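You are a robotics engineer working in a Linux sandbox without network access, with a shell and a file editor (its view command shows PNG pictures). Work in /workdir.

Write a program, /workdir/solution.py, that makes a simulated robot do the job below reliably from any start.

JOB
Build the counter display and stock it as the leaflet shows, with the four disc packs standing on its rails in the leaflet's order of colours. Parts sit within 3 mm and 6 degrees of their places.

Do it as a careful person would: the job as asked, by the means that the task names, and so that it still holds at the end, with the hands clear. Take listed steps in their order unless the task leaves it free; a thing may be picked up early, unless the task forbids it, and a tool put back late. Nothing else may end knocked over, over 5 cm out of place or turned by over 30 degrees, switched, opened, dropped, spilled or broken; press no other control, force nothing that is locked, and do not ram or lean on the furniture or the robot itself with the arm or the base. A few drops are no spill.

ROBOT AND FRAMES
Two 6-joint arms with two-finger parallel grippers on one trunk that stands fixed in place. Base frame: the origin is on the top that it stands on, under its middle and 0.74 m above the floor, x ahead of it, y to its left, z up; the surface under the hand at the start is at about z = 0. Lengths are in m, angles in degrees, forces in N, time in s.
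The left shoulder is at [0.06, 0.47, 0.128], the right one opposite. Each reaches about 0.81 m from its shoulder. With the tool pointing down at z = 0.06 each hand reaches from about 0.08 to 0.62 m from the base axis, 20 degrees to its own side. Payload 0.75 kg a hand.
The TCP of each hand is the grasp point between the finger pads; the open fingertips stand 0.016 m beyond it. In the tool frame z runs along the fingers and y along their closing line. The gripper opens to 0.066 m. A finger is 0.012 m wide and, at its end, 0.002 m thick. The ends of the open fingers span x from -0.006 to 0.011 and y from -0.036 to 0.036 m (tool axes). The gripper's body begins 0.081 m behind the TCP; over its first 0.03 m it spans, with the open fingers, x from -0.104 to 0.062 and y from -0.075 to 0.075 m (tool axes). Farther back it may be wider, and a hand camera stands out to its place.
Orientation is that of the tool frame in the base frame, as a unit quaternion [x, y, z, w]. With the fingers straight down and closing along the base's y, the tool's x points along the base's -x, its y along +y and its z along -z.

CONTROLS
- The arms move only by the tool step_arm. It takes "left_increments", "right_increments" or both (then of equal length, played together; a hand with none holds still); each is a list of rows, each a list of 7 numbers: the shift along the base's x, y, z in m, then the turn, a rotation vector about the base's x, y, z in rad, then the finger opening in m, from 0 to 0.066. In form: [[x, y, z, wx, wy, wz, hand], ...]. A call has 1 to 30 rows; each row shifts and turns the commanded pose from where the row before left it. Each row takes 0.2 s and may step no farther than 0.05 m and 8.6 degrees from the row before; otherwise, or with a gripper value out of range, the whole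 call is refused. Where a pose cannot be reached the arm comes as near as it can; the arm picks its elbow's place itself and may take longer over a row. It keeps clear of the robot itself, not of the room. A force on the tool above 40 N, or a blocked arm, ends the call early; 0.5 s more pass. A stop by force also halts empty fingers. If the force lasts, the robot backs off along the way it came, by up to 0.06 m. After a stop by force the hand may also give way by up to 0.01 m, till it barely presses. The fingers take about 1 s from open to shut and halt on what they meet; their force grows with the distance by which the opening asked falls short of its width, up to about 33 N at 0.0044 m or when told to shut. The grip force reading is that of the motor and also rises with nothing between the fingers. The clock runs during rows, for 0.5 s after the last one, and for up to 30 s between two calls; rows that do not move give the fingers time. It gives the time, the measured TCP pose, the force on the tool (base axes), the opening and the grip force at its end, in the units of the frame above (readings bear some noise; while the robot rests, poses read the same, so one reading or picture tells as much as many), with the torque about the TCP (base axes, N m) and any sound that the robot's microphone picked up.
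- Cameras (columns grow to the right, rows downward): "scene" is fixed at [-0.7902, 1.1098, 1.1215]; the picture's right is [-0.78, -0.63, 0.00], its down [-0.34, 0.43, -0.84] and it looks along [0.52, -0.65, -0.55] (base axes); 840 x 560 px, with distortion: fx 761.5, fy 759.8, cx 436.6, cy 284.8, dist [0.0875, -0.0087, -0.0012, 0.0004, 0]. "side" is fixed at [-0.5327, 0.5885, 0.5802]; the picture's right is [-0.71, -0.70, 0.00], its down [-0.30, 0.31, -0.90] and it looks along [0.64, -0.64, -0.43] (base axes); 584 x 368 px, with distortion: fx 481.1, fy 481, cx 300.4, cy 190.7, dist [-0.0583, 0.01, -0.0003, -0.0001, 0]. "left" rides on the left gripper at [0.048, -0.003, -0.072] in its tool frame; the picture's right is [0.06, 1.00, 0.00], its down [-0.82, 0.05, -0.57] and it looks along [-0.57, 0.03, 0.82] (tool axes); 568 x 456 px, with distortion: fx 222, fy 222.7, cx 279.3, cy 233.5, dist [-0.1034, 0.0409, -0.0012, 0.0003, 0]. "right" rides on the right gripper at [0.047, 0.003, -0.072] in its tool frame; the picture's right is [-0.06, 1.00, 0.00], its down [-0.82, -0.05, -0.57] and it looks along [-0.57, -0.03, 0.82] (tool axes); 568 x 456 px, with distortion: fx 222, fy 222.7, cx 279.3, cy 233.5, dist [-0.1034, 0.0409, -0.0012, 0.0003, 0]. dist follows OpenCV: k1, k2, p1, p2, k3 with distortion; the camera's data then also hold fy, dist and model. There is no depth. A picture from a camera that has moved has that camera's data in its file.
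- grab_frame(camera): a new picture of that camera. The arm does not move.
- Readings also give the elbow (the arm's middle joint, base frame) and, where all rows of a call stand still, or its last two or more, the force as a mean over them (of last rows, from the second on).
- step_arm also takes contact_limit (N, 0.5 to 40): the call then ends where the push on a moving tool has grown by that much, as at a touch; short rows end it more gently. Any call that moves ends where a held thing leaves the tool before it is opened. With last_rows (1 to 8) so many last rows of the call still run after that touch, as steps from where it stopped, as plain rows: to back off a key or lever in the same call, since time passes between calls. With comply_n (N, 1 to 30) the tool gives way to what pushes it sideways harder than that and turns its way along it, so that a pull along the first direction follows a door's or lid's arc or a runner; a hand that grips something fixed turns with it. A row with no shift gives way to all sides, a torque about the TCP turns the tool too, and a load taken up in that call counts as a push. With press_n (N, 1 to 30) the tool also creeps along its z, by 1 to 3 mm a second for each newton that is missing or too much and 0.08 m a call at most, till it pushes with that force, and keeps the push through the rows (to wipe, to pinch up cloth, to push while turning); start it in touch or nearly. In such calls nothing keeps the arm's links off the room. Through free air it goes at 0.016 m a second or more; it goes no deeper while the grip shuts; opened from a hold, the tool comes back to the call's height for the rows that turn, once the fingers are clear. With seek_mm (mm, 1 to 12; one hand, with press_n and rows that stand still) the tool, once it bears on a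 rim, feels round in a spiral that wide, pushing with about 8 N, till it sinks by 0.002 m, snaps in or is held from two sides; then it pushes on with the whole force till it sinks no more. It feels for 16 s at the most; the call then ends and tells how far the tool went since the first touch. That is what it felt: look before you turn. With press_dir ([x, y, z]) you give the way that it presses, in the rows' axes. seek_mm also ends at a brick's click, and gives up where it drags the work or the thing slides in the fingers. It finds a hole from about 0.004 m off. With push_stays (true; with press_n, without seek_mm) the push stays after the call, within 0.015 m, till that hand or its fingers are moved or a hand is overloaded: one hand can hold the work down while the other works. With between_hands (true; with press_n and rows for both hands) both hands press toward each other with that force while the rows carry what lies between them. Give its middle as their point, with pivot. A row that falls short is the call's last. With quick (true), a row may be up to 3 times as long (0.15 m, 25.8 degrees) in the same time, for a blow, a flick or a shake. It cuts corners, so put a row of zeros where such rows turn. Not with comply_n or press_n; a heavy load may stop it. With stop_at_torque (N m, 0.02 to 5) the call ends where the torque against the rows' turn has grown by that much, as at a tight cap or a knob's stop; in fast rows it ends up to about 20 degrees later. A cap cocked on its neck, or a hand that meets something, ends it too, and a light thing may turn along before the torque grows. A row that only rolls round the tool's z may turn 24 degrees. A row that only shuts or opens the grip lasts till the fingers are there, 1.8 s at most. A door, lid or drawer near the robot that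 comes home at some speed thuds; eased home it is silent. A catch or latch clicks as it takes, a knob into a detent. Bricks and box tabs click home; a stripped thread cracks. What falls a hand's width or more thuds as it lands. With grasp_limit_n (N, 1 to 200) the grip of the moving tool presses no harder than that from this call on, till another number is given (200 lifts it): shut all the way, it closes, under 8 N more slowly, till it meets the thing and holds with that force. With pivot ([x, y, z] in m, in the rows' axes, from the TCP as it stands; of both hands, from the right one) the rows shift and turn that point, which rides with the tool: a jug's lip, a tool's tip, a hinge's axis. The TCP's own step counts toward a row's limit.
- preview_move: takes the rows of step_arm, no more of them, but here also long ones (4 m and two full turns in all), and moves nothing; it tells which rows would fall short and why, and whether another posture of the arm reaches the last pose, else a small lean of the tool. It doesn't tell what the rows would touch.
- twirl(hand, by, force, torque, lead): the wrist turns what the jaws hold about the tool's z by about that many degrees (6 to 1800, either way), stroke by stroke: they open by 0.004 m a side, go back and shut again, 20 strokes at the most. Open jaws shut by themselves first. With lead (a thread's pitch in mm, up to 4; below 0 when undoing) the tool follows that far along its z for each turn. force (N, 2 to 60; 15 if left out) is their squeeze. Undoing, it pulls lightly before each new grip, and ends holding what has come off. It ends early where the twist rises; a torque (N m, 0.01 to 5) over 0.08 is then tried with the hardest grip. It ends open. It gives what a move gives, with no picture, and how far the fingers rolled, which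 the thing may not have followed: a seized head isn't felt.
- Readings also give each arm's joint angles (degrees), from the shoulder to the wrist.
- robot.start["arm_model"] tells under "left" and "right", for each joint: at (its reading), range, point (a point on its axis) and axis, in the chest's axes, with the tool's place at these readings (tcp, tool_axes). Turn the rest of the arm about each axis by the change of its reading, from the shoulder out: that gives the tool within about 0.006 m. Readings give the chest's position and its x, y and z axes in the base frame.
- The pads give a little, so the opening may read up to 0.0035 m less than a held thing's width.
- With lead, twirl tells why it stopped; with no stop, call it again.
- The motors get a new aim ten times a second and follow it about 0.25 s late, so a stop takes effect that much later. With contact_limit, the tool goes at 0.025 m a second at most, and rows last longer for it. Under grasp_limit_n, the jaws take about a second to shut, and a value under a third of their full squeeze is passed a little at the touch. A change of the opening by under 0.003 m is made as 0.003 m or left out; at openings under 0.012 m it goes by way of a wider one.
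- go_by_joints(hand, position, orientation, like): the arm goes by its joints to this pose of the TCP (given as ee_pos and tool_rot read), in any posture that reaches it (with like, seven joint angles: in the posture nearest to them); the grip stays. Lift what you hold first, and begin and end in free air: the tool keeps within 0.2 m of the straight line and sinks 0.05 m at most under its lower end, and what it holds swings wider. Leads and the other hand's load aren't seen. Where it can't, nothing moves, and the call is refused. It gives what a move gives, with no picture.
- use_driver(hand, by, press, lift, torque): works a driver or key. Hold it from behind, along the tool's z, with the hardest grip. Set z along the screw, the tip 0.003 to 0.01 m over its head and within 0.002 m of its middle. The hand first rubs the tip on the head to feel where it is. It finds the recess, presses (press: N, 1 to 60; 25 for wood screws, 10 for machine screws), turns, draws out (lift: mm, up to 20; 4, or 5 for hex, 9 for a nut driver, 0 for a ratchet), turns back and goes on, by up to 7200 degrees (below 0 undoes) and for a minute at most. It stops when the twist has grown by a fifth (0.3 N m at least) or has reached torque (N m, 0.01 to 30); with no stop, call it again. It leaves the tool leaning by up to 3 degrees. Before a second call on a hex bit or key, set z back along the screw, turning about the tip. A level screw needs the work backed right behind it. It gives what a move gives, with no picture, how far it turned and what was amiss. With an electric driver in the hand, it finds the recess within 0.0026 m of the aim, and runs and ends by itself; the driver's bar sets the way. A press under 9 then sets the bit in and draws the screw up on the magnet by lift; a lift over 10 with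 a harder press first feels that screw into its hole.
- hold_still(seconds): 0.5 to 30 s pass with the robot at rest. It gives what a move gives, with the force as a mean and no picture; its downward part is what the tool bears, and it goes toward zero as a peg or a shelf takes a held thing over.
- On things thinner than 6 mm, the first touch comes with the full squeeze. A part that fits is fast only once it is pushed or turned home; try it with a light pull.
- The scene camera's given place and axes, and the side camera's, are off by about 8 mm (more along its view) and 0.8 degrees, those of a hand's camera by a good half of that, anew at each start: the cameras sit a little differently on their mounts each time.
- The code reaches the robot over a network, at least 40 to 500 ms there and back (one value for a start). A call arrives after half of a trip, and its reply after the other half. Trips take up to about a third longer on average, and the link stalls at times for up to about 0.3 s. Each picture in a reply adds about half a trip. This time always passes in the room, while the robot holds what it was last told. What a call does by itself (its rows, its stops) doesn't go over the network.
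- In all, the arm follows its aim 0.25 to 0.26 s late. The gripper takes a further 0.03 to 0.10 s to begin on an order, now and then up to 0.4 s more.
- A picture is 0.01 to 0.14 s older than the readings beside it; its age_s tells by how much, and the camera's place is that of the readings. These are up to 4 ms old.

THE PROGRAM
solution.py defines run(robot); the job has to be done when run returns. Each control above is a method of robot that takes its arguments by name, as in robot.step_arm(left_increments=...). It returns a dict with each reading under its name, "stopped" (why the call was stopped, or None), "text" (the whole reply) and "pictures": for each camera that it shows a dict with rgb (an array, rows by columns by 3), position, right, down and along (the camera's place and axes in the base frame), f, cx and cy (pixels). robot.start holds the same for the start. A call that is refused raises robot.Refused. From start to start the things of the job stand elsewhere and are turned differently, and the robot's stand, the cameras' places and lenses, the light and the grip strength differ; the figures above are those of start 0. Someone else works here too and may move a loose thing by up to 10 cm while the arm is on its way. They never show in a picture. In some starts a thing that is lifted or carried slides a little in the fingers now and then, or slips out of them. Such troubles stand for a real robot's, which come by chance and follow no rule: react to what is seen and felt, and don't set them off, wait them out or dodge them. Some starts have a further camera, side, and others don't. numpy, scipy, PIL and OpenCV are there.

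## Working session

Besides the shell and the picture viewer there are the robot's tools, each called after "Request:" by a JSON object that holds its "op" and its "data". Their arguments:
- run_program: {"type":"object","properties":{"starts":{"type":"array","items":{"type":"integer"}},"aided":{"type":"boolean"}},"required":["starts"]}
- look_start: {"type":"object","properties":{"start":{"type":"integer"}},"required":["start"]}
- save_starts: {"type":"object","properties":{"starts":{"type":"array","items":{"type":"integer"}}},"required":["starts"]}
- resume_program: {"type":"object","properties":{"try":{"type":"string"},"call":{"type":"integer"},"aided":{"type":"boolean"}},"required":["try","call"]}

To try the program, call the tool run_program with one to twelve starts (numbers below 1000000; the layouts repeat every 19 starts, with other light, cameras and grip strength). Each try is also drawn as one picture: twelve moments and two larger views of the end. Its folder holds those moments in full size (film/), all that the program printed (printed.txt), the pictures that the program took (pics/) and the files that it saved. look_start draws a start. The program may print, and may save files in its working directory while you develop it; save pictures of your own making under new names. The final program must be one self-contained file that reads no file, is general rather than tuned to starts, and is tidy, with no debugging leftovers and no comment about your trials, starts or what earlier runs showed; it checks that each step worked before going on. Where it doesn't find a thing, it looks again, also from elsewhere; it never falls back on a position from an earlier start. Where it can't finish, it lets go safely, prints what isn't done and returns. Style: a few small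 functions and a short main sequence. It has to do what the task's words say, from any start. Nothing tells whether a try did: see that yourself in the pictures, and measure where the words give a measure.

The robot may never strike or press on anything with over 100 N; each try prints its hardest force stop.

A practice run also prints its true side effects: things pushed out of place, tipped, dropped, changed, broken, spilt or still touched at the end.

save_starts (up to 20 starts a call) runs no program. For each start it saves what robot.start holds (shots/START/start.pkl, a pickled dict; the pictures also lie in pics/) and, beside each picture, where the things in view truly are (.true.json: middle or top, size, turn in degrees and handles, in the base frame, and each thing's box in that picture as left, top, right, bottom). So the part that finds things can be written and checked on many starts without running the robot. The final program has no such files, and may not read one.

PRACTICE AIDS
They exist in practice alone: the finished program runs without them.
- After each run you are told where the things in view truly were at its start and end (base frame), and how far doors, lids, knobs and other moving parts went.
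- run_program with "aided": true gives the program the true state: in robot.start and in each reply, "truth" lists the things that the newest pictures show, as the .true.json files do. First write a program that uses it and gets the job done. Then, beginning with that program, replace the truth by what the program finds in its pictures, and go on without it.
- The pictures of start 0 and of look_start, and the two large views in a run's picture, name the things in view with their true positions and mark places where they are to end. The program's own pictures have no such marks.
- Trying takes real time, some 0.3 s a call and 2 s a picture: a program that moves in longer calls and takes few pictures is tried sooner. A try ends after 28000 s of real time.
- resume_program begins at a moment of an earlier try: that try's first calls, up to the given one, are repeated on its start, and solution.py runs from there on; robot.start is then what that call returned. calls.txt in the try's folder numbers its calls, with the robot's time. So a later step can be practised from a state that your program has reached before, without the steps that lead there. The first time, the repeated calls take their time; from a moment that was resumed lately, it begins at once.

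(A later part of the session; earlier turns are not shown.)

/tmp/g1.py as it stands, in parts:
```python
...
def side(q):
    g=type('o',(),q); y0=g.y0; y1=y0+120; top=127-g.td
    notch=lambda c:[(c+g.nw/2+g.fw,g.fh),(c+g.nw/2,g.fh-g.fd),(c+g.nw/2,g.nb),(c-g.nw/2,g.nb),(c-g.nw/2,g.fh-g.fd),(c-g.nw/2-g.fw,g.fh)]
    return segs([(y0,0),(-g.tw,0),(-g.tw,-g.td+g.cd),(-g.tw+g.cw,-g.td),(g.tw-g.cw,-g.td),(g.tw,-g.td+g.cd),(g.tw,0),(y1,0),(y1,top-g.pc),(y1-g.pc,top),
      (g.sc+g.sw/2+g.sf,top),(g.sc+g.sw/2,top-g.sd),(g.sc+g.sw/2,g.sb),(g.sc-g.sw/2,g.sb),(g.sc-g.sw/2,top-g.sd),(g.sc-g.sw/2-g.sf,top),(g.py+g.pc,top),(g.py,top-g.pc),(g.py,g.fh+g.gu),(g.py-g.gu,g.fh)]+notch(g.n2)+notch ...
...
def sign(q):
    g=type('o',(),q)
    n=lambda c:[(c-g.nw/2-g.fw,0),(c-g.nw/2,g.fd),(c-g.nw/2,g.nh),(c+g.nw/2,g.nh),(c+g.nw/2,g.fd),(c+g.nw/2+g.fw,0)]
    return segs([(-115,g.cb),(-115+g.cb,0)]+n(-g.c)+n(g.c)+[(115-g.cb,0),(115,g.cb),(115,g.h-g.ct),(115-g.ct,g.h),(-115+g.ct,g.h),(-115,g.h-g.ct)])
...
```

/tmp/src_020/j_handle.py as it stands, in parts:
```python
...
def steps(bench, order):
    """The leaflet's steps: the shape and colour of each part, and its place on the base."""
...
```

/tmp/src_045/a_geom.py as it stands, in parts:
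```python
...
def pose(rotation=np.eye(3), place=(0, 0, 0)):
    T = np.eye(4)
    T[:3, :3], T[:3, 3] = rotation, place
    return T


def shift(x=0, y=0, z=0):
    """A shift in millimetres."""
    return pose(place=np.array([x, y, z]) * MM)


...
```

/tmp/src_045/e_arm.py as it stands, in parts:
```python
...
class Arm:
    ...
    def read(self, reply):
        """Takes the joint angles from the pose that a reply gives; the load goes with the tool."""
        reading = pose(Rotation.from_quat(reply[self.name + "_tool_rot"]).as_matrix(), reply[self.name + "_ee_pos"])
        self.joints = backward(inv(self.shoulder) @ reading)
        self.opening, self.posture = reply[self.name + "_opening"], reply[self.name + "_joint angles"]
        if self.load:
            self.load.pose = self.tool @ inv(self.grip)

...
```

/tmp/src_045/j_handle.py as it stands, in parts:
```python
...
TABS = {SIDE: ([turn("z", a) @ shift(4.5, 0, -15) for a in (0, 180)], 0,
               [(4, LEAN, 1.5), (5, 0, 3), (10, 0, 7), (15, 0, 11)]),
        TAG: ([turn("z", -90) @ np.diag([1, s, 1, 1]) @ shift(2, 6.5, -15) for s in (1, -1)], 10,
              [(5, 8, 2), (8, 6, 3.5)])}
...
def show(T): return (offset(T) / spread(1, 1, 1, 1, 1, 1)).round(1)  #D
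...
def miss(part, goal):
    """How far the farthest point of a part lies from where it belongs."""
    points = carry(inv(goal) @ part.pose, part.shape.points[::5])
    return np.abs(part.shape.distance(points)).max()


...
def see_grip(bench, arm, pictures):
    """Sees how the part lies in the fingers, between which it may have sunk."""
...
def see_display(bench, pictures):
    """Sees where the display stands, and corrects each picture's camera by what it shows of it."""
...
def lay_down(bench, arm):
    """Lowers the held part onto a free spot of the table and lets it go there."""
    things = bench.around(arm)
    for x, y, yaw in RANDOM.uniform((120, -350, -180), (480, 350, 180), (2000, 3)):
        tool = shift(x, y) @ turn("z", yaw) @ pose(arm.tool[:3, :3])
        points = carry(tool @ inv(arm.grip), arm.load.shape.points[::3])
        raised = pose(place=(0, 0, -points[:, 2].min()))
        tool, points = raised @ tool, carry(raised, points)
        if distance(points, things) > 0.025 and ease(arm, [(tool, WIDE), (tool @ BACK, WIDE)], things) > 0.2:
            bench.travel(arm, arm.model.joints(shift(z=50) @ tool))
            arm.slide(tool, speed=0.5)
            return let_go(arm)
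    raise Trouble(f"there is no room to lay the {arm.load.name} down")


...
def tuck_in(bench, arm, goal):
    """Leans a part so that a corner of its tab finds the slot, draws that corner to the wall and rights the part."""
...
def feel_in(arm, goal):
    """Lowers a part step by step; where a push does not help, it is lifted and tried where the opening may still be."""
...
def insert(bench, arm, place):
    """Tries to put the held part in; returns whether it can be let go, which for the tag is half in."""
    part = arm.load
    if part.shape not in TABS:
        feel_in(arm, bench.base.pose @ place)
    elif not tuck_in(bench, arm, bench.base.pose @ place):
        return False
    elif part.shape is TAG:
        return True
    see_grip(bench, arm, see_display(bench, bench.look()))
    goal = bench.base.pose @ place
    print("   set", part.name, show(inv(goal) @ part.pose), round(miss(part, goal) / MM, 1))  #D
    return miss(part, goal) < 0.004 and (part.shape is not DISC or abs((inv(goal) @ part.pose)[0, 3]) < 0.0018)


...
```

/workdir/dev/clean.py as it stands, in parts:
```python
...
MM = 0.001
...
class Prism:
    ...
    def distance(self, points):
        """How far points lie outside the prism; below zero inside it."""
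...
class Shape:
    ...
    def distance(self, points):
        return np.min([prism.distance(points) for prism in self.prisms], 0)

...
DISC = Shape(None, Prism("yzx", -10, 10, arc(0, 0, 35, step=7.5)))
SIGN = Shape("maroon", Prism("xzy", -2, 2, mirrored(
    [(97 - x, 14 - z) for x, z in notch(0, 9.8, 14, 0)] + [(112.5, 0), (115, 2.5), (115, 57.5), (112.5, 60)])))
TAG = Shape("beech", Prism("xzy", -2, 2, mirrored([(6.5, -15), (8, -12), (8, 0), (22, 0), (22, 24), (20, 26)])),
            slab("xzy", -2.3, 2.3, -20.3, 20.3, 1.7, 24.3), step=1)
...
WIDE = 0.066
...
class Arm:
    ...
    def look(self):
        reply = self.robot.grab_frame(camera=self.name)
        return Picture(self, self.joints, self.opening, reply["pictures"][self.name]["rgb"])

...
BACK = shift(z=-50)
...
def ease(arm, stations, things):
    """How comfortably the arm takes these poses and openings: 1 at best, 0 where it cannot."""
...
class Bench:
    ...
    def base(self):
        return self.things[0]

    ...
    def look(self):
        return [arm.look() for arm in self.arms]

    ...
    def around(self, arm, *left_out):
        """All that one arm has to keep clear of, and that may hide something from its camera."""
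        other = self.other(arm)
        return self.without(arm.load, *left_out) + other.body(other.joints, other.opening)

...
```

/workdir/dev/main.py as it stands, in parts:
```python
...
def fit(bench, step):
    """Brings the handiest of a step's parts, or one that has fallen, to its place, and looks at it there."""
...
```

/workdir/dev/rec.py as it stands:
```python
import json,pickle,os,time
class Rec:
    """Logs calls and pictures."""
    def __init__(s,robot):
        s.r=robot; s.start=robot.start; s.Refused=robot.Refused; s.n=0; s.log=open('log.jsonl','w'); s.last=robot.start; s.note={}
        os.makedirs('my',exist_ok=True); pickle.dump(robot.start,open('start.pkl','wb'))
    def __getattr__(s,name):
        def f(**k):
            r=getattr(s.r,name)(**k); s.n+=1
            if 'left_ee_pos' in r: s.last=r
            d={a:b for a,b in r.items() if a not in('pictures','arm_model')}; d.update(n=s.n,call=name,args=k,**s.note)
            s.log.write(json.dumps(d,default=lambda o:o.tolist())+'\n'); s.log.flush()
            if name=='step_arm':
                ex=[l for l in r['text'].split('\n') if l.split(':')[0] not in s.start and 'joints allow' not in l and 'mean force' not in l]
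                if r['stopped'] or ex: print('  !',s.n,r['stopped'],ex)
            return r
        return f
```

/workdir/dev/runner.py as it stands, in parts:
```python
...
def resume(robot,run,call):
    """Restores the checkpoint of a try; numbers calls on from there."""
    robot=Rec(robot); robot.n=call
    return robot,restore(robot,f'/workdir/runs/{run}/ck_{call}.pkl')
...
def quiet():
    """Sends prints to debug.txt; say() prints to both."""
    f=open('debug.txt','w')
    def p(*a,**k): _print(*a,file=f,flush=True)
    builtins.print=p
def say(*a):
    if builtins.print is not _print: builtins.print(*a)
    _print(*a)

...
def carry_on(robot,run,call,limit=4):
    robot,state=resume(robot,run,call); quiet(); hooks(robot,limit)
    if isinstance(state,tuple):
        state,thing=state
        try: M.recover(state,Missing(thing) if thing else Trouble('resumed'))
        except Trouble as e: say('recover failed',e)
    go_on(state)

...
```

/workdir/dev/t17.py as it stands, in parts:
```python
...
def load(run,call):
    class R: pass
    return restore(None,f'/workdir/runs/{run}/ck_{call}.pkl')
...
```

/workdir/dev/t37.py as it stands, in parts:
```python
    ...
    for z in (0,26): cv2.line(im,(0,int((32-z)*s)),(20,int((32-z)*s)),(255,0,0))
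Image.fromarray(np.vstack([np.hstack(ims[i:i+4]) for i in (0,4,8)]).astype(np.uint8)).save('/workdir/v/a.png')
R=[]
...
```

```bash
cd /workdir && python - <<'E'
import re
for r,name in (('044_start124','side'),('046_start144','side'),('044_start121','pack'),('046_start148','pack'),('048_start167','pack')):
    t=open(f'runs/{r}/debug.txt').read()
    for blk in re.split(r'\n(?=(?:side|rail|pack|sign|tag) )',t):
        if blk.startswith(name) and (blk.count('      down')>1 or blk.count('   set ')>1):
            print('==',r); print('\n'.join(l[:100] for l in blk.split('\n') if not re.match(r' +(approach|pick|shut)|CHECK',l)))
E
python - <<'E'
import cv2,numpy as np
ims=[]
for f in ('06_1145s','07_1413s','10_2976s','11_3397s'):
    im=cv2.imread(f'/workdir/runs/047_start167/film/{f}.png'); h,w=im.shape[:2]
    im=cv2.resize(im[int(.15*h):int(.7*h),int(.38*w):int(.75*w)],None,fx=1.5,fy=1.5); cv2.putText(im,f,(5,20),0,.6,(0,255,255),2); ims.append(im)
cv2.imwrite('/workdir/v/a.png',np.hstack(ims))
E
```

```text
== 044_start124
side  0.45 left 0.87 grip 10 left 0.51 grip 10  53 21
      display 0.91 [ 0.  -0.9  0.2  0.1  0.   0. ] 0.91 [ 0. -0. -0.]
      display 0.67 [ 0.   1.2  0.  -0.1 -0.   0.1] 0.91 [ 0.4 -1.2  0.1] 0.71 [-0.4  0.1 -0.1]
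      grip 0.71 [ 0.   0.6  0.4 -0.3 -0.3  0.1]
      down [-2.6  0.5 -1.3  0.1 12.1  0.1]
      drag [-0.3  0.3 -2.7 -0.  12.2  0.1]
      yaw [ 1.8 -0.8 -0.8 -0.1 12.   0.2]
      deeper [ 1.6 -1.2 -1.3 -0.1 12.1  0.3]
      display 0.7 [-1.6 -0.5  0.1 -0.1 -0.   0.2] 0.91 [ 0.3 -1.  -0.1] 0.70 [-0.8 -0.1 -0.2]
      grip 0.69 [ 0.4 -0.   0.2 -0.2 -0.7  0.1]
      down [-2.2  1.  -1.1  0.2 12.3  0.4]
      drag [-0.4 -1.  -2.1 -0.1 12.4 -0.4]
      yaw [ 0.9 -0.4 -3.6  0.  11.9 -0. ]
      deeper [ 0.8 -0.5 -3.6 -0.1 12.   0.1]
      deeper [ 1.7 -0.  -6.5  0.5  0.2 -0.1]
      deeper [  0.8  -0.7 -10.8   0.3   0.4   0.4]
      deeper [  0.9  -0.6 -14.2   0.1   0.4   0.6]
      display 0.69 [-1.6  0.5  0.2 -0.  -0.   0.2] 0.93 [ 0.1 -1.4 -0.1] 0.70 [-0.9 -0.3 -0.6]
      grip 0.73 [-0.2  0.1 -0.3 -0.3  0.8 -0.2]
   set side [ 0.4 -0.   0.4 -0.3  0.4  0.2] 1.2
      display 0.86 [ 0.3 -1.  -0.7  0.1 -0.  -0. ] 0.86 [-0.3 -0.  -0. ] 0.91 [ 0.3 -0.   0.1]
   inspected side 0.74 [ 0.   0.2 -0.2  0.   0.2  0.1] 0.4
== 046_start144
side  0.77 left 0.88 grip 12 left 0.87 grip 12  62 11
      display 0.94 [-0.9 -0.8 -0.2  0.   0.1 -0.1] 0.94 [ 0.1  0.  -0. ]
      display 0.79 [ 0.9  0.2 -0.  -0.  -0.  -0.1] 0.83 [-0.2 -0.1 -0.3] 0.81 [ 0.3 -0.  -0. ]
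      grip 0.82 [-0.3 -0.8 -1.1 -4.7 -0.   0.1]
      down [-2.4  0.  -0.8  0.2 12.1  0. ]
      drag [-0.2  1.3 -0.9  0.1 11.9  0.4]
      yaw [ 0.2  0.3 -1.1  0.1 11.8  0.3]
      deeper [ 0.2  0.8 -1.4  0.1 11.9 -0.2]
      display 0.83 [ 1.9 -0.7  0.1 -0.1 -0.  -0. ] 0.80 [0.2 0.1 1. ] 0.85 [0.2 0.1 0.1]
      grip 0.8 [-0.3 -0.6 -0.8 -0.2  0.1  0.3]
      down [-1.2  0.9 -2.1  0.1 12.  -0.4]
      drag [-0.4  0.4 -2.2  0.1 12.   0.3]
      yaw [ 0.6  0.9 -2.9  0.3 11.9 -0.1]
      deeper [ 0.4  0.7 -4.1  0.3 12.   0.3]
      deeper [ 2.1 -0.3 -7.2 -0.4 -0.1 -0.7]
      deeper [  1.6  -0.2 -14.1  -0.1  -0.2  -0.2]
      deeper [  1.2  -0.1 -15.3   0.   -0.2  -0.1]
      display 0.82 [ 1.6  0.2 -0.6 -0.   0.  -0.2] 0.81 [-0.1  0.3  0.7] 0.90 [1.  0.2 0.1]
      grip 0.8 [ 0.2  1.   0.2  0.  -0.1 -0.1]
   set side [-0.3  0.3  0.4  0.1 -0.3 -0. ] 1.0
      display 0.83 [0.4 0.5 0.7 0.1 0.  0.1] 0.95 [-0.2  0.2 -0.1] 0.88 [ 0.2 -0.1  0.4]
   inspected side 0.81 [-0.4  0.1  0.   0.1  0.2  0. ] 0.5
== 044_start121
pack  0.74 right 1.00 grip 1 right 0.74 grip 1  18 4
      display 0.74 [-0.  -0.1  0.  -0.   0.   0.1] 0.74 [-0.  -0.1  0. ]
      display 0.44 [ 0.2  0.3 -0.3  0.1  0.  -0.1] 0.64 [-0.4  1.9  0.4] 0.65 [ 0.2 -0.2  0.5]
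      grip 0.76 [ 0.4 -0.3 -0.6 -1.   0.  -0.2]
      feel [0. 0.] [-2.8  0.2 13.   0.2  0.7  0.5] 0
      push [0. 0.] [-0.1  1.6  8.2  0.1  0.3  0.2]
      feel [0. 0.] [-0.   2.7  5.2  0.4  0.1 -0.4] 2.0
      feel [0. 0.] [-0.9  2.5  1.5  0.6  0.4 -0.3] 3.0
      display 0.45 [ 1.3 -0.1 -1.  -0.   0.2  0.3] 0.61 [-2.1  1.7  1.2] 0.62 [-0.4 -0.4  0.9]
      grip 0.65 [ 1.   0.6 -0.1 -0.1 -0.8  0.1]
   set pack [-1.7  2.7  2.2 -0.4 -1.3  0.2] 4.0
      display 0.51 [-0.5 -0.  -0.8  0.   0.   0.1] 0.66 [-1.9  1.7  1.1] 0.65 [-0.4 -0.2  1.3]
      grip 0.75 [-0.  -0.6 -0.9 -1.  -0.   0.2]
      feel [0. 0.] [-1.8 -1.  10.5 -0.1  0.3  0.2] 0
      feel [0. 0.] [-0.   1.3  6.7  0.3  0.2  0.3] 0.8
      feel [0. 0.] [ 0.9  0.3  1.7  0.2  0.1 -0.2] 1.3
      display 0.48 [ 0.2  0.5  0.  -0.  -0.1 -0.2] 0.65 [-2.1  1.2  1.2] 0.61 [-0.5 -0.6  1.6]
      grip 0.76 [-0.1  0.3 -0.3 -0.1  0.2 -0.2]
   set pack [ 1.4  0.1  0.7 -0.3  0.4 -0.1] 1.7
      display 0.42 [-1.3 -1.   1.3 -0.   0.  -0.2] 0.67 [ 0.4 -0.9  0.6] 0.68 [-1.1  0.1  1.3]
   inspected pack 0.8 [0.9 0.5 0.  9.9 0.  0.1] 1.0
== 046_start148
pack  0.73 right 0.98 grip 1 right 0.74 grip 1  10 4
      display 0.64 [-0.6 -0.4  0.6 -0.1  0.1 -0. ] 0.69 [-0.1 -0.3  0.9]
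      display 0.6 [ 0.5  0.4 -0.5 -0.1  0.2  0.1] 0.64 [-1.7  0.8  1.3] 0.65 [-0.3 -0.4  1.3]
      grip 0.8 [ 0.7 -1.1 -1.8 -0.6  0.3  0.5]
      feel [0. 0.] [ 0.2  0.1  7.1  0.2 -0.  -0. ] 0
      feel [0. 0.] [-0.6 -0.1  0.5  0.1  0.1  0. ] 0.0
      display 0.56 [ 0.2 -0.4 -0.2 -0.  -0.1  0.1] 0.62 [-2.3  1.2  1.6] 0.59 [ 0.3  0.2 -0.6]
      grip 0.77 [-0.8  0.3  0.   1.   0.4 -1. ]
   set pack [-1.8  0.3  0.5  0.8  0.7 -0.9] 2.5
      display 0.64 [-1.  -0.2  0.9  0.1 -0.3 -0.1] 0.75 [-0.4  0.1  1. ] 0.64 [ 0.6  0.1 -0.6]
      grip 0.77 [-0.5 -0.3  0.8 -1.2 -0.5  0.3]
      feel [0. 0.] [-2.2  1.5 10.6  0.   0.3 -0.4] 0
      feel [0. 0.] [-0.8  1.8  7.4  0.1  0.3  0.1] 0.8
      feel [0. 0.] [-1.3  1.8  4.9  0.3  0.5 -0.4] 1.7
      feel [0. 0.] [-1.3  1.8  4.8  0.6  0.9 -0.7] 2.9
      push [0. 0.] [-1.4  1.5  4.6  0.7  0.9 -0. ]
      feel [ 0.5 -0.7] [-0.5  1.3  4.6  1.   0.8 -0.4] 4.0
      push [ 0.5 -0.7] [-0.8  1.2  4.7  0.6  1.2 -0.2]
      feel [ 0.9 -1.6] [ 0.6  1.1  5.   1.   0.8 -0.2] 4.0
      push [ 0.9 -1.6] [ 0.3  0.9  5.   0.8  1.  -0.4]
      feel [ 0.6 -4. ] [ 0.7  0.8  5.   0.8  0.9 -0.4] 4.0
      push [ 0.6 -4. ] [ 0.8  0.8  4.9  0.8  1.1 -0.4]
      display 0.55 [ 0.8 -0.5  0.2  0.2  0.  -0. ] 0.64 [-1.2 -0.1  0.7] 0.65 [ 0.3  0.2 -0.3]
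      grip 0.8 [ 0.3 -1.5 -4.6 -2.7  0.2  0.2]
   set pack [ 0.2  0.3  0.1 -3.3  0.2  0.2] 0.4
      display 0.67 [-0.1 -0.1  0.4 -0.   0.2 -0.1] 0.72 [-0.1 -0.2  0.4] 0.65 [-0.7 -0.   0.3]
   inspected pack 0.87 [ 1.7  0.5 -0.1 10.8 -0.2  0.2] 1.8
== 048_start167
pack  1.00 left 1.00 grip 0 left 1.00 grip 0  22 4
      display 0.78 [-0.1 -0.2 -0.1  0.   0.   0.3] 0.78 [ 0.   0.  -0.1]
      display 0.65 [ 0.5  0.1 -0.2  0.1 -0.  -0. ] 0.75 [-0.2  0.1  0.4] 0.64 [ 0.1 -0.7  0.1]
      grip 0.79 [-0.3 -0.5 -0.9  0.2  0.7  0.6]
      feel [0. 0.] [ 0.4 -0.6  9.1  0.3 -0.1 -0.5] 0
      feel [0. 0.] [ 0.5 -1.5  3.3 -0.1 -0.1  0.2] 0.1
      feel [0. 0.] [ 0.   0.4  0.8  0.3 -0.2 -0.4] 0.0
      display 0.61 [ 0.2 -0.1  0.1  0.1  0.   0.2] 0.70 [-0.3  0.1  0.7] 0.66 [ 0.1 -0.8  0.1]
      grip 0.76 [ 0.   0.  -0.2 -0.1 -0.2  0.1]
   set pack [-2.1  0.2  0.4 -0.1  0.   0.2] 2.3
      display 0.59 [-0.6 -0.1 -0.3  0.  -0.1  0.1] 0.74 [-0.1  0.2  0.7] 0.67 [ 0.8 -1.2  0.5]
      grip 0.79 [-0.2 -0.1 -0.4  0.6  0.3  0.5]
      feel [0. 0.] [ 1.  -0.2 10.1  0.1 -0.   0.1] 0
      feel [0. 0.] [ 0.8  0.2  5.9  0.2  0.1 -0.1] 0.5
      feel [0. 0.] [ 1.2 -0.6  0.9 -0.  -0.2 -0.7] 1.0
      feel [0. 0.] [ 1.3  1.1  0.5  0.4 -0.3  0.1] 0.9
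      feel [0. 0.] [ 1.1  1.8  1.5  0.4 -0.5  0.1] 1.2
      feel [0. 0.] [ 0.3  1.   0.8  0.3 -0.6  0.1] 2.0
      display 0.59 [ 0.8  0.1  0.1  0.1  0.1 -0.2] 0.71 [-0.7  0.1  1. ] 0.67 [ 0.  -0.7  0.3]
      grip 0.79 [ 0.5  0.2  0.3  0.   0.4 -0.2]
   set pack [-0.5  0.6  0.  -0.3  0.7 -0.1] 0.9
      display 0.52 [-0.3  0.7 -0.1 -0.2  0.  -0.1] 0.80 [-0.1  0.2  0.8] 0.59 [ 0.1 -1.9  0.3]
   inspected pack 0.85 [-0.   0.2  0.1 -0.2  0.1  0.2] 0.3
```

View /workdir/v/a.png

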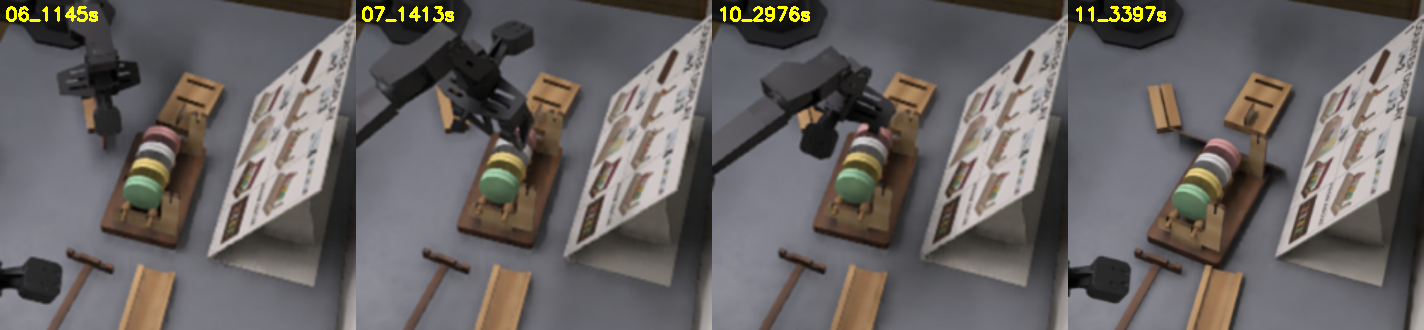

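```bash
cd /workdir && cat /tmp/ed.py; python - <<'E'
p='/workdir/src/j_handle.py'; t=open(p).read()
def rep(a,b):
    global t
    assert t.count(a)==1,a
    t=t.replace(a,b)
rep('''    """Tries to put the held part in; returns whether it can be let go, which for the tag is half in."""
    part = arm.load
    if part.shape not in TABS:
        feel_in(arm, bench.base.pose @ place)
    elif not tuck_in(bench, arm, bench.base.pose @ place):
        return False
    elif part.shape is TAG:
        return True
    see_grip(bench, arm, see_display(bench, bench.look()))
    goal = bench.base.pose @ place
    print("   set", part.name, show(inv(goal) @ part.pose), round(miss(part, goal) / MM, 1))  #D
    return miss(part, goal) < 0.004 and (part.shape is not DISC or abs((inv(goal) @ part.pose)[0, 3]) < 0.0018)
''','''    """Tries to put the held part in; returns whether it can be let go.

    The tag is let go half in. So is a sign whose notches have taken the posts: pulled out again, it may lift a side.
    """
    part, goal = arm.load, bench.base.pose @ place
    near = 0.01 if part.shape is SIGN else 0.004
    if part.shape not in TABS:
        feel_in(arm, goal)
    elif not tuck_in(bench, arm, goal):
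        return False
    print("   felt", part.name, round(miss(part, goal) / MM, 1))  #D
    if part.shape is TAG or part.shape is SIGN and miss(part, goal) < near:
        return True
    see_grip(bench, arm, see_display(bench, bench.look()))
    goal = bench.base.pose @ place
    print("   set", part.name, show(inv(goal) @ part.pose), round(miss(part, goal) / MM, 1))  #D
    return miss(part, goal) < near and (part.shape is not DISC or abs((inv(goal) @ part.pose)[0, 3]) < 0.0018)
''')
rep('''    """Lowers the held part onto a free spot of the table and lets it go there."""
    things = bench.around(arm)
''','''    """Lowers the held part onto a free spot of the table, well away from where any lost thing was, and lets it go."""
    lost = sum(bench.lost, [])
    things = bench.around(arm) + lost
''')
rep('''        if distance(points, things) > 0.025 and ease(arm, [(tool, WIDE), (tool @ BACK, WIDE)], things) > 0.2:
''','''        free = distance(points, things) > 0.025 and distance(points, lost, 0.1) > 0.06
        if free and ease(arm, [(tool, WIDE), (tool @ BACK, WIDE)], things) > 0.2:
''')
open(p,'w').write(t)
E
sh dev/build.sh; awk 'length>120' dev/clean.py; grep CHECKPOINT runs/048_start167/debug.txt; grep -h "CHECKPOINT.*fit 7" runs/046_start14[2-6]/debug.txt runs/044_start122/debug.txt
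```

```text
def edit(p,*pairs):
    p='/workdir/src/'+p; s=open(p).read()
    for a,b in zip(pairs[::2],pairs[1::2]):
        if s.count(a)!=1: print('MISS',p,s.count(a),a[:90]); continue
        s=s.replace(a,b)
    open(p,'w').write(s)
def between(p,a,b):
    s=open('/workdir/src/'+p).read(); return s[s.index(a):s.index(b,s.index(a)) if b else None]
CHECKPOINT 79 stock
CHECKPOINT 124 fit 0
CHECKPOINT 161 fit 1
CHECKPOINT 202 fit 2
CHECKPOINT 239 fit 3
CHECKPOINT 298 fit 4
CHECKPOINT 336 fit 5
CHECKPOINT 374 fit 6
CHECKPOINT 416 fit 7
CHECKPOINT 506 fit 8
CHECKPOINT 538 fit 9
CHECKPOINT 399 fit 7
CHECKPOINT 376 fit 7
CHECKPOINT 421 fit 7
CHECKPOINT 385 fit 7
CHECKPOINT 415 fit 7
CHECKPOINT 378 fit 7
```

```bash
cd /workdir && cat > solution.py <<'E'
import sys; sys.path.insert(0,'/workdir/dev')
from runner import *
def run(robot):
    ins0=M.insert
    def ins1(bench,arm,place):
        if arm.load.shape is not SIGN: raise SystemExit
        goal=bench.base.pose@place
        M.feel_in(arm,shift(z=10)@goal); say('let go at',M.show(inv(goal)@arm.load.pose)); return True
    M.insert=ins1
    carry_on(robot,'048_start167',416,limit=1)
E
```

```text
(no output)
```

Request:
{"op": "resume_program", "data": {"try": "048_start167", "call": 416}}

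```text
start 167: the program ran to its end; ended at 1354 s after 65 calls; force stops 0; side effects: di price is still touched; picture: runs/049_start167/film.png
truly, at the start (base frame, m): display base middle [0.375, 0.032, 0.011], turned -92.0 degrees; display side middle [0.408, 0.315, 0.069], turned -101.0 degrees; display side middle [0.397, 0.261, 0.069], turned -101.0 degrees; price tag middle [0.382, 0.211, 0.025], turned -101.0 degrees; header sign middle [0.205, 0.207, 0.035], turned -65.0 degrees; beaded rail middle [0.257, -0.25, 0.019], turned -99.0 degrees; beaded rail middle [0.308, -0.258, 0.019], turned -99.0 degrees; disc pack middle [0.236, -0.034, 0.035], turned 140.0 degrees; disc pack middle [0.536, -0.43, 0.035], turned -70.0 degrees; disc pack middle [0.155, -0.125, 0.035], turned -28.0 degrees; disc pack middle [0.556, -0.159, 0.035], turned 170.0 degrees; rail rest middle [0.282, -0.254, 0.011], turned -99.0 degrees; sign rest middle [0.205, 0.207, 0.008], turned -65.0 degrees; pack rest middle [0.42, -0.245, 0.007], turned -90.0 degrees; parts rack middle [0.392, 0.262, 0.01], turned -101.0 degrees; leaflet middle [0.606, 0.114, 0.133], turned -93.0 degrees
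truly, at the end (base frame, m): display base middle [0.374, 0.033, 0.011], turned -92.0 degrees; display side middle [0.386, 0.13, 0.071], turned -92.0 degrees; display side middle [0.378, -0.064, 0.071], turned -92.0 degrees; price tag middle [0.313, 0.037, 0.08], turned -91.0 degrees; header sign middle [0.427, 0.031, 0.13], turned 88.0 degrees; beaded rail middle [0.391, 0.032, 0.042], turned 88.0 degrees; beaded rail middle [0.342, 0.035, 0.042], turned -92.0 degrees; disc pack middle [0.369, 0.096, 0.073], turned 88.0 degrees; disc pack middle [0.368, 0.055, 0.073], turned 88.0 degrees; disc pack middle [0.366, 0.014, 0.073], turned 88.0 degrees; disc pack middle [0.364, -0.028, 0.073], turned 88.0 degrees; sign rest middle [0.209, 0.209, 0.008], turned -64.0 degrees; rail rest middle [0.282, -0.254, 0.011], turned -99.0 degrees; pack rest middle [0.42, -0.245, 0.007], turned -90.0 degrees; parts rack middle [0.39, 0.267, 0.01], turned -101.0 degrees; leaflet middle [0.606, 0.114, 0.133], turned -93.0 degrees
let go at [-2.7 -0.8  5.3 -0.2  1.   0. ]
GAVE UP
```

```bash
cd /workdir && cat > solution.py <<'E'
import sys; sys.path.insert(0,'/workdir/dev')
from runner import *
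def run(robot):
    robot,bench=resume(robot,'048_start167',416); quiet()
    hs=[12.5,13.5,13,14,12]
    def ins1(bench,arm,place):
        goal=bench.base.pose@place
        M.feel_in(arm,shift(z=hs[k])@goal); say('let go at',M.show(inv(goal)@arm.load.pose),round(miss(arm.load,goal)/MM,1)); return True
    M.insert=ins1; step=bench.steps[8]; sign=step.parts[0]
    for k in range(5):
        M.SEATED=0.0027 if k==0 else 0.0027
        if k:
            step.part=None; sign.carrier=None; m0=M.miss; first=[1]
            def m1(p,g):
                if first: first.pop(); return 0.005
                return m0(p,g)
            M.miss=m1
        try: M.fit(bench,step)
        except Trouble as e: say('trouble',e); break
        say(k,'seated',bool(step.part),M.show(inv(bench.base.pose@step.place)@sign.pose))
E
```

```text
(no output)
```

Request:
{"op": "resume_program", "data": {"try": "048_start167", "call": 416}}

```text
start 167: the program crashed; ended at 1408 s after 95 calls; force stops 0; side effects: di sign is still touched; picture: runs/050_start167/film.png
truly, at the start (base frame, m): display base middle [0.375, 0.032, 0.011], turned -92.0 degrees; display side middle [0.408, 0.315, 0.069], turned -101.0 degrees; display side middle [0.397, 0.261, 0.069], turned -101.0 degrees; price tag middle [0.382, 0.211, 0.025], turned -101.0 degrees; header sign middle [0.205, 0.207, 0.035], turned -65.0 degrees; beaded rail middle [0.257, -0.25, 0.019], turned -99.0 degrees; beaded rail middle [0.308, -0.258, 0.019], turned -99.0 degrees; disc pack middle [0.236, -0.034, 0.035], turned 140.0 degrees; disc pack middle [0.536, -0.43, 0.035], turned -70.0 degrees; disc pack middle [0.155, -0.125, 0.035], turned -28.0 degrees; disc pack middle [0.556, -0.159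, 0.035], turned 170.0 degrees; rail rest middle [0.282, -0.254, 0.011], turned -99.0 degrees; sign rest middle [0.205, 0.207, 0.008], turned -65.0 degrees; pack rest middle [0.42, -0.245, 0.007], turned -90.0 degrees; parts rack middle [0.392, 0.262, 0.01], turned -101.0 degrees; leaflet middle [0.606, 0.114, 0.133], turned -93.0 degrees
truly, at the end (base frame, m): display base middle [0.374, 0.033, 0.011], turned -92.0 degrees; display side middle [0.397, 0.129, 0.043], turned -92.0 degrees; display side middle [0.378, -0.062, 0.071], turned -92.0 degrees; price tag middle [0.383, 0.214, 0.025], turned -100.0 degrees; header sign middle [0.427, 0.03, 0.228], turned 89.0 degrees; beaded rail middle [0.402, 0.033, 0.036], turned 81.0 degrees; beaded rail middle [0.331, 0.036, 0.036], turned -85.0 degrees; disc pack middle [0.366, 0.055, 0.05], turned 84.0 degrees; disc pack middle [0.364, 0.008, 0.06], turned 83.0 degrees; disc pack middle [0.363, -0.046, 0.061], turned 88.0 degrees; disc pack middle [0.36, -0.118, 0.021], turned -92.0 degrees; leaflet middle [0.606, 0.114, 0.133], turned -93.0 degrees; rail rest middle [0.282, -0.254, 0.011], turned -99.0 degrees; parts rack middle [0.392, 0.266, 0.01], turned -100.0 degrees; clamp bar middle [0.265, -0.67, 0.016], turned -90.0 degrees; punch carrier middle [0.16, -0.67, 0.017], turned -90.0 degrees
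let go at [-3.9 -0.1  8.9 -0.   0.8  0.2] 10.9
0 seated True [ 0. -0. -0.  0. -0. -0.]
let go at [ 2.3 -0.1  9.1  0.2 -1.2 -0. ] 11.4
1 seated True [-0.  0.  0. -0. -0. -0.]
```

```bash
cd /workdir && tail -15 runs/050_start167/printed.txt | cut -c1-200; tail -32 runs/050_start167/debug.txt | cut -c1-130; sed -n 110,191p src/h_plan.py
```

```text
let go at [-3.9 -0.1  8.9 -0.   0.8  0.2] 10.9
0 seated True [ 0. -0. -0.  0. -0. -0.]
let go at [ 2.3 -0.1  9.1  0.2 -1.2 -0. ] 11.4
1 seated True [-0.  0.  0. -0. -0. -0.]
    try: M.fit(bench,step)
         ~~~~~^^^^^^^^^^^^

  File "/workdir/dev/main.py", line 1737, in fit
    set_in(bench, way.last.arm, place)
    ~~~~~~^^^^^^^^^^^^^^^^^^^^^^^^^^^^

  File "/workdir/dev/main.py", line 1596, in set_in
    approach(bench, arm, place)
    ~~~~~~~~^^^^^^^^^^^^^^^^^^^

  File "/workdir/dev/main.py", line 1586, in approach
    see_display(bench, [arm.look()])
    ~~~~~~~~~~~^^^^^^^^^^^^^^^^^^^^^

  File "/workdir/dev/main.py", line 1439, in see_display
    if max(match for _, match, _ in fits) < FAIR + 0.05 or miss(moved[0], bench.base.pose) > 0.015:
                                                           ~~~~^^^^^^^^^^^^^^^^^^^^^^^^^^^

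  File "solution.py", line 16, in m1
    return m0(p,g)

  File "solution.py", line 16, in m1
    return m0(p,g)

  File "solution.py", line 16, in m1
    return m0(p,g)

  [Previous line repeated 989 more times]

RecursionError: maximum recursion depth exceeded

def meeting(part, giver, taker, likeness, things):
    """A score and a pose in the air at which the part can pass from one hold to the other."""
    first, second = giver.grip.tool, likeness @ taker.grip.tool
    apart = min(distance(carry(b, hand_points(taker.grip.loose)), hand_things(a, giver.grip.loose))
                for a, b in ((first, second), (first @ BACK, second), (first, second @ BACK)))
    upright = pose(Rotation.align_vectors([[0, 0, -1], [0, giver.arm.shoulder[1, 3], 0]],
                                          [unit(first[:3, 2] + second[:3, 2]), second[:3, 2] - first[:3, 2]],
                                          [np.inf, 1])[0].as_matrix())
    best = 0.0, None
    for _ in range(30 * int(apart > 0.005)):
        place = shift(*RANDOM.uniform((200, -130, 120), (380, 130, 260))) \
            @ nudge(spread(0, 0, 0, 20, 20, 35) * RANDOM.normal(size=6)) @ upright
        score = min(1.0, (apart - 0.005) / 0.01) * (1 - place[2, 3])
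        for hold, tool, other, far in ((giver, first, taker, second), (taker, second, giver, first)):
            if score > best[0]:
                score *= ease(hold.arm, [(place @ tool, WIDE), (place @ tool @ BACK, WIDE)],
                              things + other.arm.limbs(other.arm.model.joints(place @ far)))
        if score > best[0] and min(carry(place, part.shape.points)[:, 2].min(),
                                   distance(carry(place, part.shape.points[::6]), things)) > 0.025:
            best = score, place
    return best


def plan(picks, sets, part, things):
    """The best way from a hold that picks a part up to one that sets it in: the same, or the other arm's."""
    ways = [Way(a.score * b.score, a, b, None) for a in picks for b in sets if a.arm is b.arm and a.grip is b.grip]
    best = max(ways, key=lambda way: way.score, default=Way(0.0, None, None, None))
    passes = [(a, b, likeness) for a in picks for b in sets if a.arm is not b.arm for likeness in LIKENESSES[part.shape]
              if -0.85 < a.grip.tool[:3, 2] @ (likeness @ b.grip.tool)[:3, 2] < 0.85]
    passes.sort(key=lambda pair: -pair[0].score * pair[1].score * RANDOM.uniform(0.6, 1))
    for a, b, likeness in passes[:400]:
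        if 0.25 * a.score * b.score > best.score:
            score, place = meeting(part, a, b, likeness, things)
            best = max(best, Way(0.4 * a.score * b.score * score, a, b, (place, likeness)), key=lambda way: way.score)
    return best


def relay(arms, picks, sets, part, things):
    """A way that only passes the part to a hold from which the other arm can take it back in a better one."""
    for grip in sorted(GRIPS[part.shape], key=lambda grip: grip.cost + RANDOM.uniform(0, 0.3)):
        for arm in arms:
            between = [Hold(arm, grip, 1.0, None)]
            way = plan([hold for hold in picks if hold.arm is not arm], between, part, things)
            if way.score > 0.02 and plan(between, sets, part, things).score > 0.02:
                return way
    return None


def workability(arms, base_pose, jobs, things, least=0.0):
    """How well the worst of the jobs can be done with the base at a pose; gives up below `least`."""
    worst = 1.0
    for part, place, picks, built in jobs:
        display = [Thing("base", BASE, base_pose)] + [Thing("part", shape, base_pose @ at) for shape, at in built]
        sets = holds(arms, part, base_pose @ place, things + display, True)
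        passing = 0.0 if part.shape is TAG else 0.3
        scores = [a.score * b.score * (a.grip is b.grip if a.arm is b.arm else passing) for a in picks for b in sets]
        worst = min(worst, max(scores, default=0.0))
        if worst <= least:
            break
    return worst


def drags(base, hold, things, count=400):
    """Paths, grown at random, along which a hold can drag the base clear of everything."""
    def at(step):
        return shift(*step[:2]) @ base.pose @ turn("z", step[2] / 2)

    def within_reach(step):
        tool = at(step) @ hold.grip.tool
        return ease(hold.arm, [(tool, hold.grip.loose), (tool @ BACK, hold.grip.loose)], things) > 0.3

    rim = base.shape.points[base.shape.points[:, 2] < -0.001][::2]
    rim = np.vstack([rim + [0, 0, z] for z in (0.002, 0.02)])
    paths, room = [np.zeros((1, 3))], distance(carry(base.pose, rim), things)
    for _ in range(count * 4):
        towards = RANDOM.uniform(-200, 200, 3)
        path = min(paths, key=lambda path: norm(path[-1] - towards))
        step = path[-1] + 18 * unit(towards - path[-1])
        wanted = min(0.014, room + 0.002 * (len(path) - 1))
        if len(paths) < count and distance(carry(at(step), rim), things) > wanted and within_reach(step):
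            paths.append(np.vstack([path, step]))
    return [[at(step) for step in path[1:]] for path in paths[1:]]
```

```bash
cd /workdir && sed -n 1,20p src/g_find.py; sed -n '/^def vote/,/^def read_order/p' src/g_find.py
```

```text
# ---------------------------------------------------------------- finding things

VOXEL = 0.006
CORNER, CELLS = np.array([-0.02, -0.64, 0.003]), np.array([110, 194, 22])
CENTRES = CORNER + VOXEL * np.indices(CELLS).reshape(3, -1).T
# Each colour's range of hue and of strength, as it differs from the table's.
HUES = {"walnut": (-52, -28, 0.14, 0.8), "beech": (-67, -46, 0.2, 0.8), "maroon": (-25, 20, 0.25, 0.9),
        "pink": (-26, 3, 0.2, 0.46), "yellow": (-92, -69, 0.25, 0.9), "green": (-150, -105, 0.18, 0.6)}
COLOURS = [*HUES, "white"]
PACK_COLOURS = ("pink", "yellow", "green", "white")
# Shares of a thing's edges that the pictures must show, and how far a thing may be from where it is thought to be.
FAIR, GOOD = 0.45, 0.62
SLIGHT, FLAT, LOOSE = spread(1, 1, 1, 0.3, 0.3, 0.3), spread(3, 3, 0, 0, 0, 2), spread(3, 3, 2, 4, 4, 4)
# Poses of a thing that only its slots or notches tell apart.
WAYS_ROUND = {BASE: [np.eye(4), shift(y=-5) @ turn("z", 180)], SIGN: [np.eye(4), shift(z=60) @ turn("y", 180)]}


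def table_tone(pictures):
def vote(pictures, known=()):
    """For each voxel, how well the pictures agree on each colour there; what known things explain counts little."""
    total = np.zeros((2, len(CENTRES), len(COLOURS)), np.float32)
    for picture in pictures:
        masks = colour_masks(cv2.GaussianBlur(picture.rgb, (0, 0), 1.0), picture.arm.tone)
        weights = np.repeat(masks[..., -1:], len(COLOURS), 2).astype(np.float32)
        for thing in known:
            colours = slice(None) if thing.shape is LEAFLET else COLOURS.index(thing.colour)
            covered = picture.silhouette(thing)
            weights[covered, colours] = np.minimum(weights[covered, colours], 1 / len(pictures))
        local = carry(inv(picture.camera), CENTRES)
        ahead = np.flatnonzero((local[:, 2] > 0.04) & (norm(local, axis=1) < 0.6))
        pixels = picture.project(CENTRES[ahead]).round().astype(int)
        within = ((pixels >= 0) & (pixels < picture.size)).all(1)
        columns, rows = pixels[within].T
        total[:, ahead[within]] += np.stack([masks[..., :-1] * weights, weights])[:, rows, columns]
    return (total[0] / (total[1] + 1)) ** 2


def probes(things):
    """Points in and around a group in its first member's frame, with the colour and the weight of each."""
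    rows = []
    for thing in things:
        shape, place = thing.shape, inv(things[0].pose) @ thing.pose
        inner = RANDOM.uniform(shape.low, shape.high, (2000, 3))
        outer = RANDOM.uniform(shape.low - 0.02, shape.high + 0.02, (2000, 3))
        gaps = np.min([t.shape.distance(carry(inv(t.pose) @ thing.pose, outer))
                       for t in things if t.colour == thing.colour], 0)
        for points, weight in ((inner[shape.distance(inner) < 0], 1.0), (outer[(gaps > 0.01) & (gaps < 0.02)], -0.7)):
            points = points[:200 // len(things)]
            labelled = (shape is TAG) & (points[:, 2] > 0)
            rows += [[*p, COLOURS.index("white" if label else thing.colour), weight / len(points) / len(things)]
                     for p, label in zip(carry(place, points), labelled)]
    rows = np.array(rows)
    return rows[:, :3], rows[:, 3].astype(int), rows[:, 4]


def jostle(poses, sizes):
    """The poses, each shifted and turned at random."""
    steps, poses = RANDOM.normal(size=(len(poses), 6)) * sizes, poses.copy()
    poses[:, :3, :3] = Rotation.from_rotvec(steps[:, 3:]).as_matrix() @ poses[:, :3, :3]
    poses[:, :3, 3] += steps[:, :3]
    return poses


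def guesses(votes, points, colours, weights, rests):
    """Random poses of rest, each of which puts one of the inner probes where its colour has votes."""
    seeds = RANDOM.choice(np.flatnonzero(weights > 0), 12000 + 40 * len(rests))
    poses = jostle(np.array(rests)[RANDOM.integers(len(rests), size=len(seeds))], spread(0, 0, 0, 0, 0, 360))
    poses[:, :2, 3] = 0
    spots = np.einsum("nij,nj->ni", poses[:, :3, :3], points[seeds]) + poses[:, :3, 3]
    layers = (spots[:, 2] // VOXEL).astype(int).clip(0, CELLS[2] - 1)
    for colour, layer in set(zip(colours[seeds], layers)):
        these = (colours[seeds] == colour) & (layers == layer)
        chance = votes[layer::CELLS[2], colour].astype(float) ** 2 + 1e-12
        targets = RANDOM.choice(CENTRES[layer::CELLS[2], :2], these.sum(), p=chance / chance.sum())
        poses[these, :2, 3] = targets - spots[these, :2]
    return poses


def propose(votes, things, rests, slack, count=6):
    """The few poses of a group's first member at which the votes fit the group best, each with its merit."""
    points, colours, weights = probes(things)

    def score(poses):
        cells = ((points @ poses[:, :3, :3].transpose(0, 2, 1) + poses[:, None, :3, 3] - CORNER) / VOXEL).round()
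        counted = ((cells >= 0) & (cells < CELLS)).all(2) | (weights < 0)
        cells = np.ravel_multi_index(np.moveaxis(cells.astype(int), -1, 0), CELLS, mode="clip")
        return (votes[cells, colours] * counted) @ weights

    poses = guesses(votes, points, colours, weights, rests)
    poses = poses[np.argsort(-np.hstack([score(part) for part in np.array_split(poses, 20)]))[:len(poses) // 100]]
    for scale in np.geomspace(4, 0.5, 14):
        tried = np.stack([poses] + [jostle(poses, scale * slack) for _ in range(9)], 1)
        scores = score(tried.reshape(-1, 4, 4)).reshape(len(poses), -1)
        poses = tried[np.arange(len(poses)), scores.argmax(1)]
    chosen, shape = [], things[0].shape
    for place, merit in sorted(zip(poses, scores.max(1)), key=lambda pair: -pair[1]):
        gaps = [shape.distance(carry(inv(other) @ place, shape.points[::5])).max() for other, _ in chosen]
        if len(chosen) < count and min(gaps, default=1) > 0.012 * len(chosen):
            chosen.append((place, merit))
    return chosen


def best_pictures(pictures, things, others, count):
    """The pictures that show most of these things from nearest."""
    points = np.vstack([carry(t.pose, t.shape.points[::len(t.shape.points) // 40]) for t in things])
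    return sorted(pictures, key=lambda p: -p.shows(points + [0, 0, 0.001], others).mean()
                  / norm(p.camera[:3, 3] - things[0].middle))[:count]


def move(things, motion):
    """Moves things in the model of the bench."""
    for thing in things:
        thing.pose = motion @ thing.pose


def refine(pictures, things, sizes, others):
    """Moves things together to where the pictures show them nearby, and returns how well they match there."""
    motion, match, _ = align(pictures, things, doubt(pose(place=things[0].middle), sizes), others)
    if match > FAIR:
        move(things, motion)
    return match


def find(pictures, votes, things, rests, slack, others):
    """Moves a group to where its colours and edges fit the pictures best; returns how well its edges match there."""
    first = things[0]
    alike = [other for other in others if other.colour == first.colour]
    best_score, best_match, best_place = 0.0, 0.0, first.pose
    for width in (1, 2, 3):
        places = [(best_place, 0.3)] + propose(votes, things, rests, slack)
        for (place, merit), way in itertools.product(places, WAYS_ROUND.get(first.shape, [np.eye(4)])):
            move(things, place @ way @ inv(first.pose))
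            match = refine(best_pictures(pictures, things, others, 5), things, width * slack + SLIGHT, others)
            vacant = distance(carry(first.pose, first.shape.points), alike) > -0.004
            if vacant and merit > 0.12 and match + merit > best_score:
                best_score, best_match, best_place = match + merit, match, first.pose
        if best_match > GOOD:
            break
    move(things, best_place @ inv(first.pose))
    print("   found", first.name, first.colour, round(best_match, 2), round(best_score - best_match, 2), first.middle.round(3))  #D
    return best_match


def erase(votes, things):
    """Takes away the votes that these things account for."""
    for thing in things:
        local = carry(inv(thing.pose), CENTRES)
        near = np.flatnonzero(np.maximum(thing.shape.low - local, local - thing.shape.high).max(1) < 0.008)
        votes[near[thing.shape.distance(local[near]) < 0.008]] = 0


def read_order(pictures, panel, others):
```

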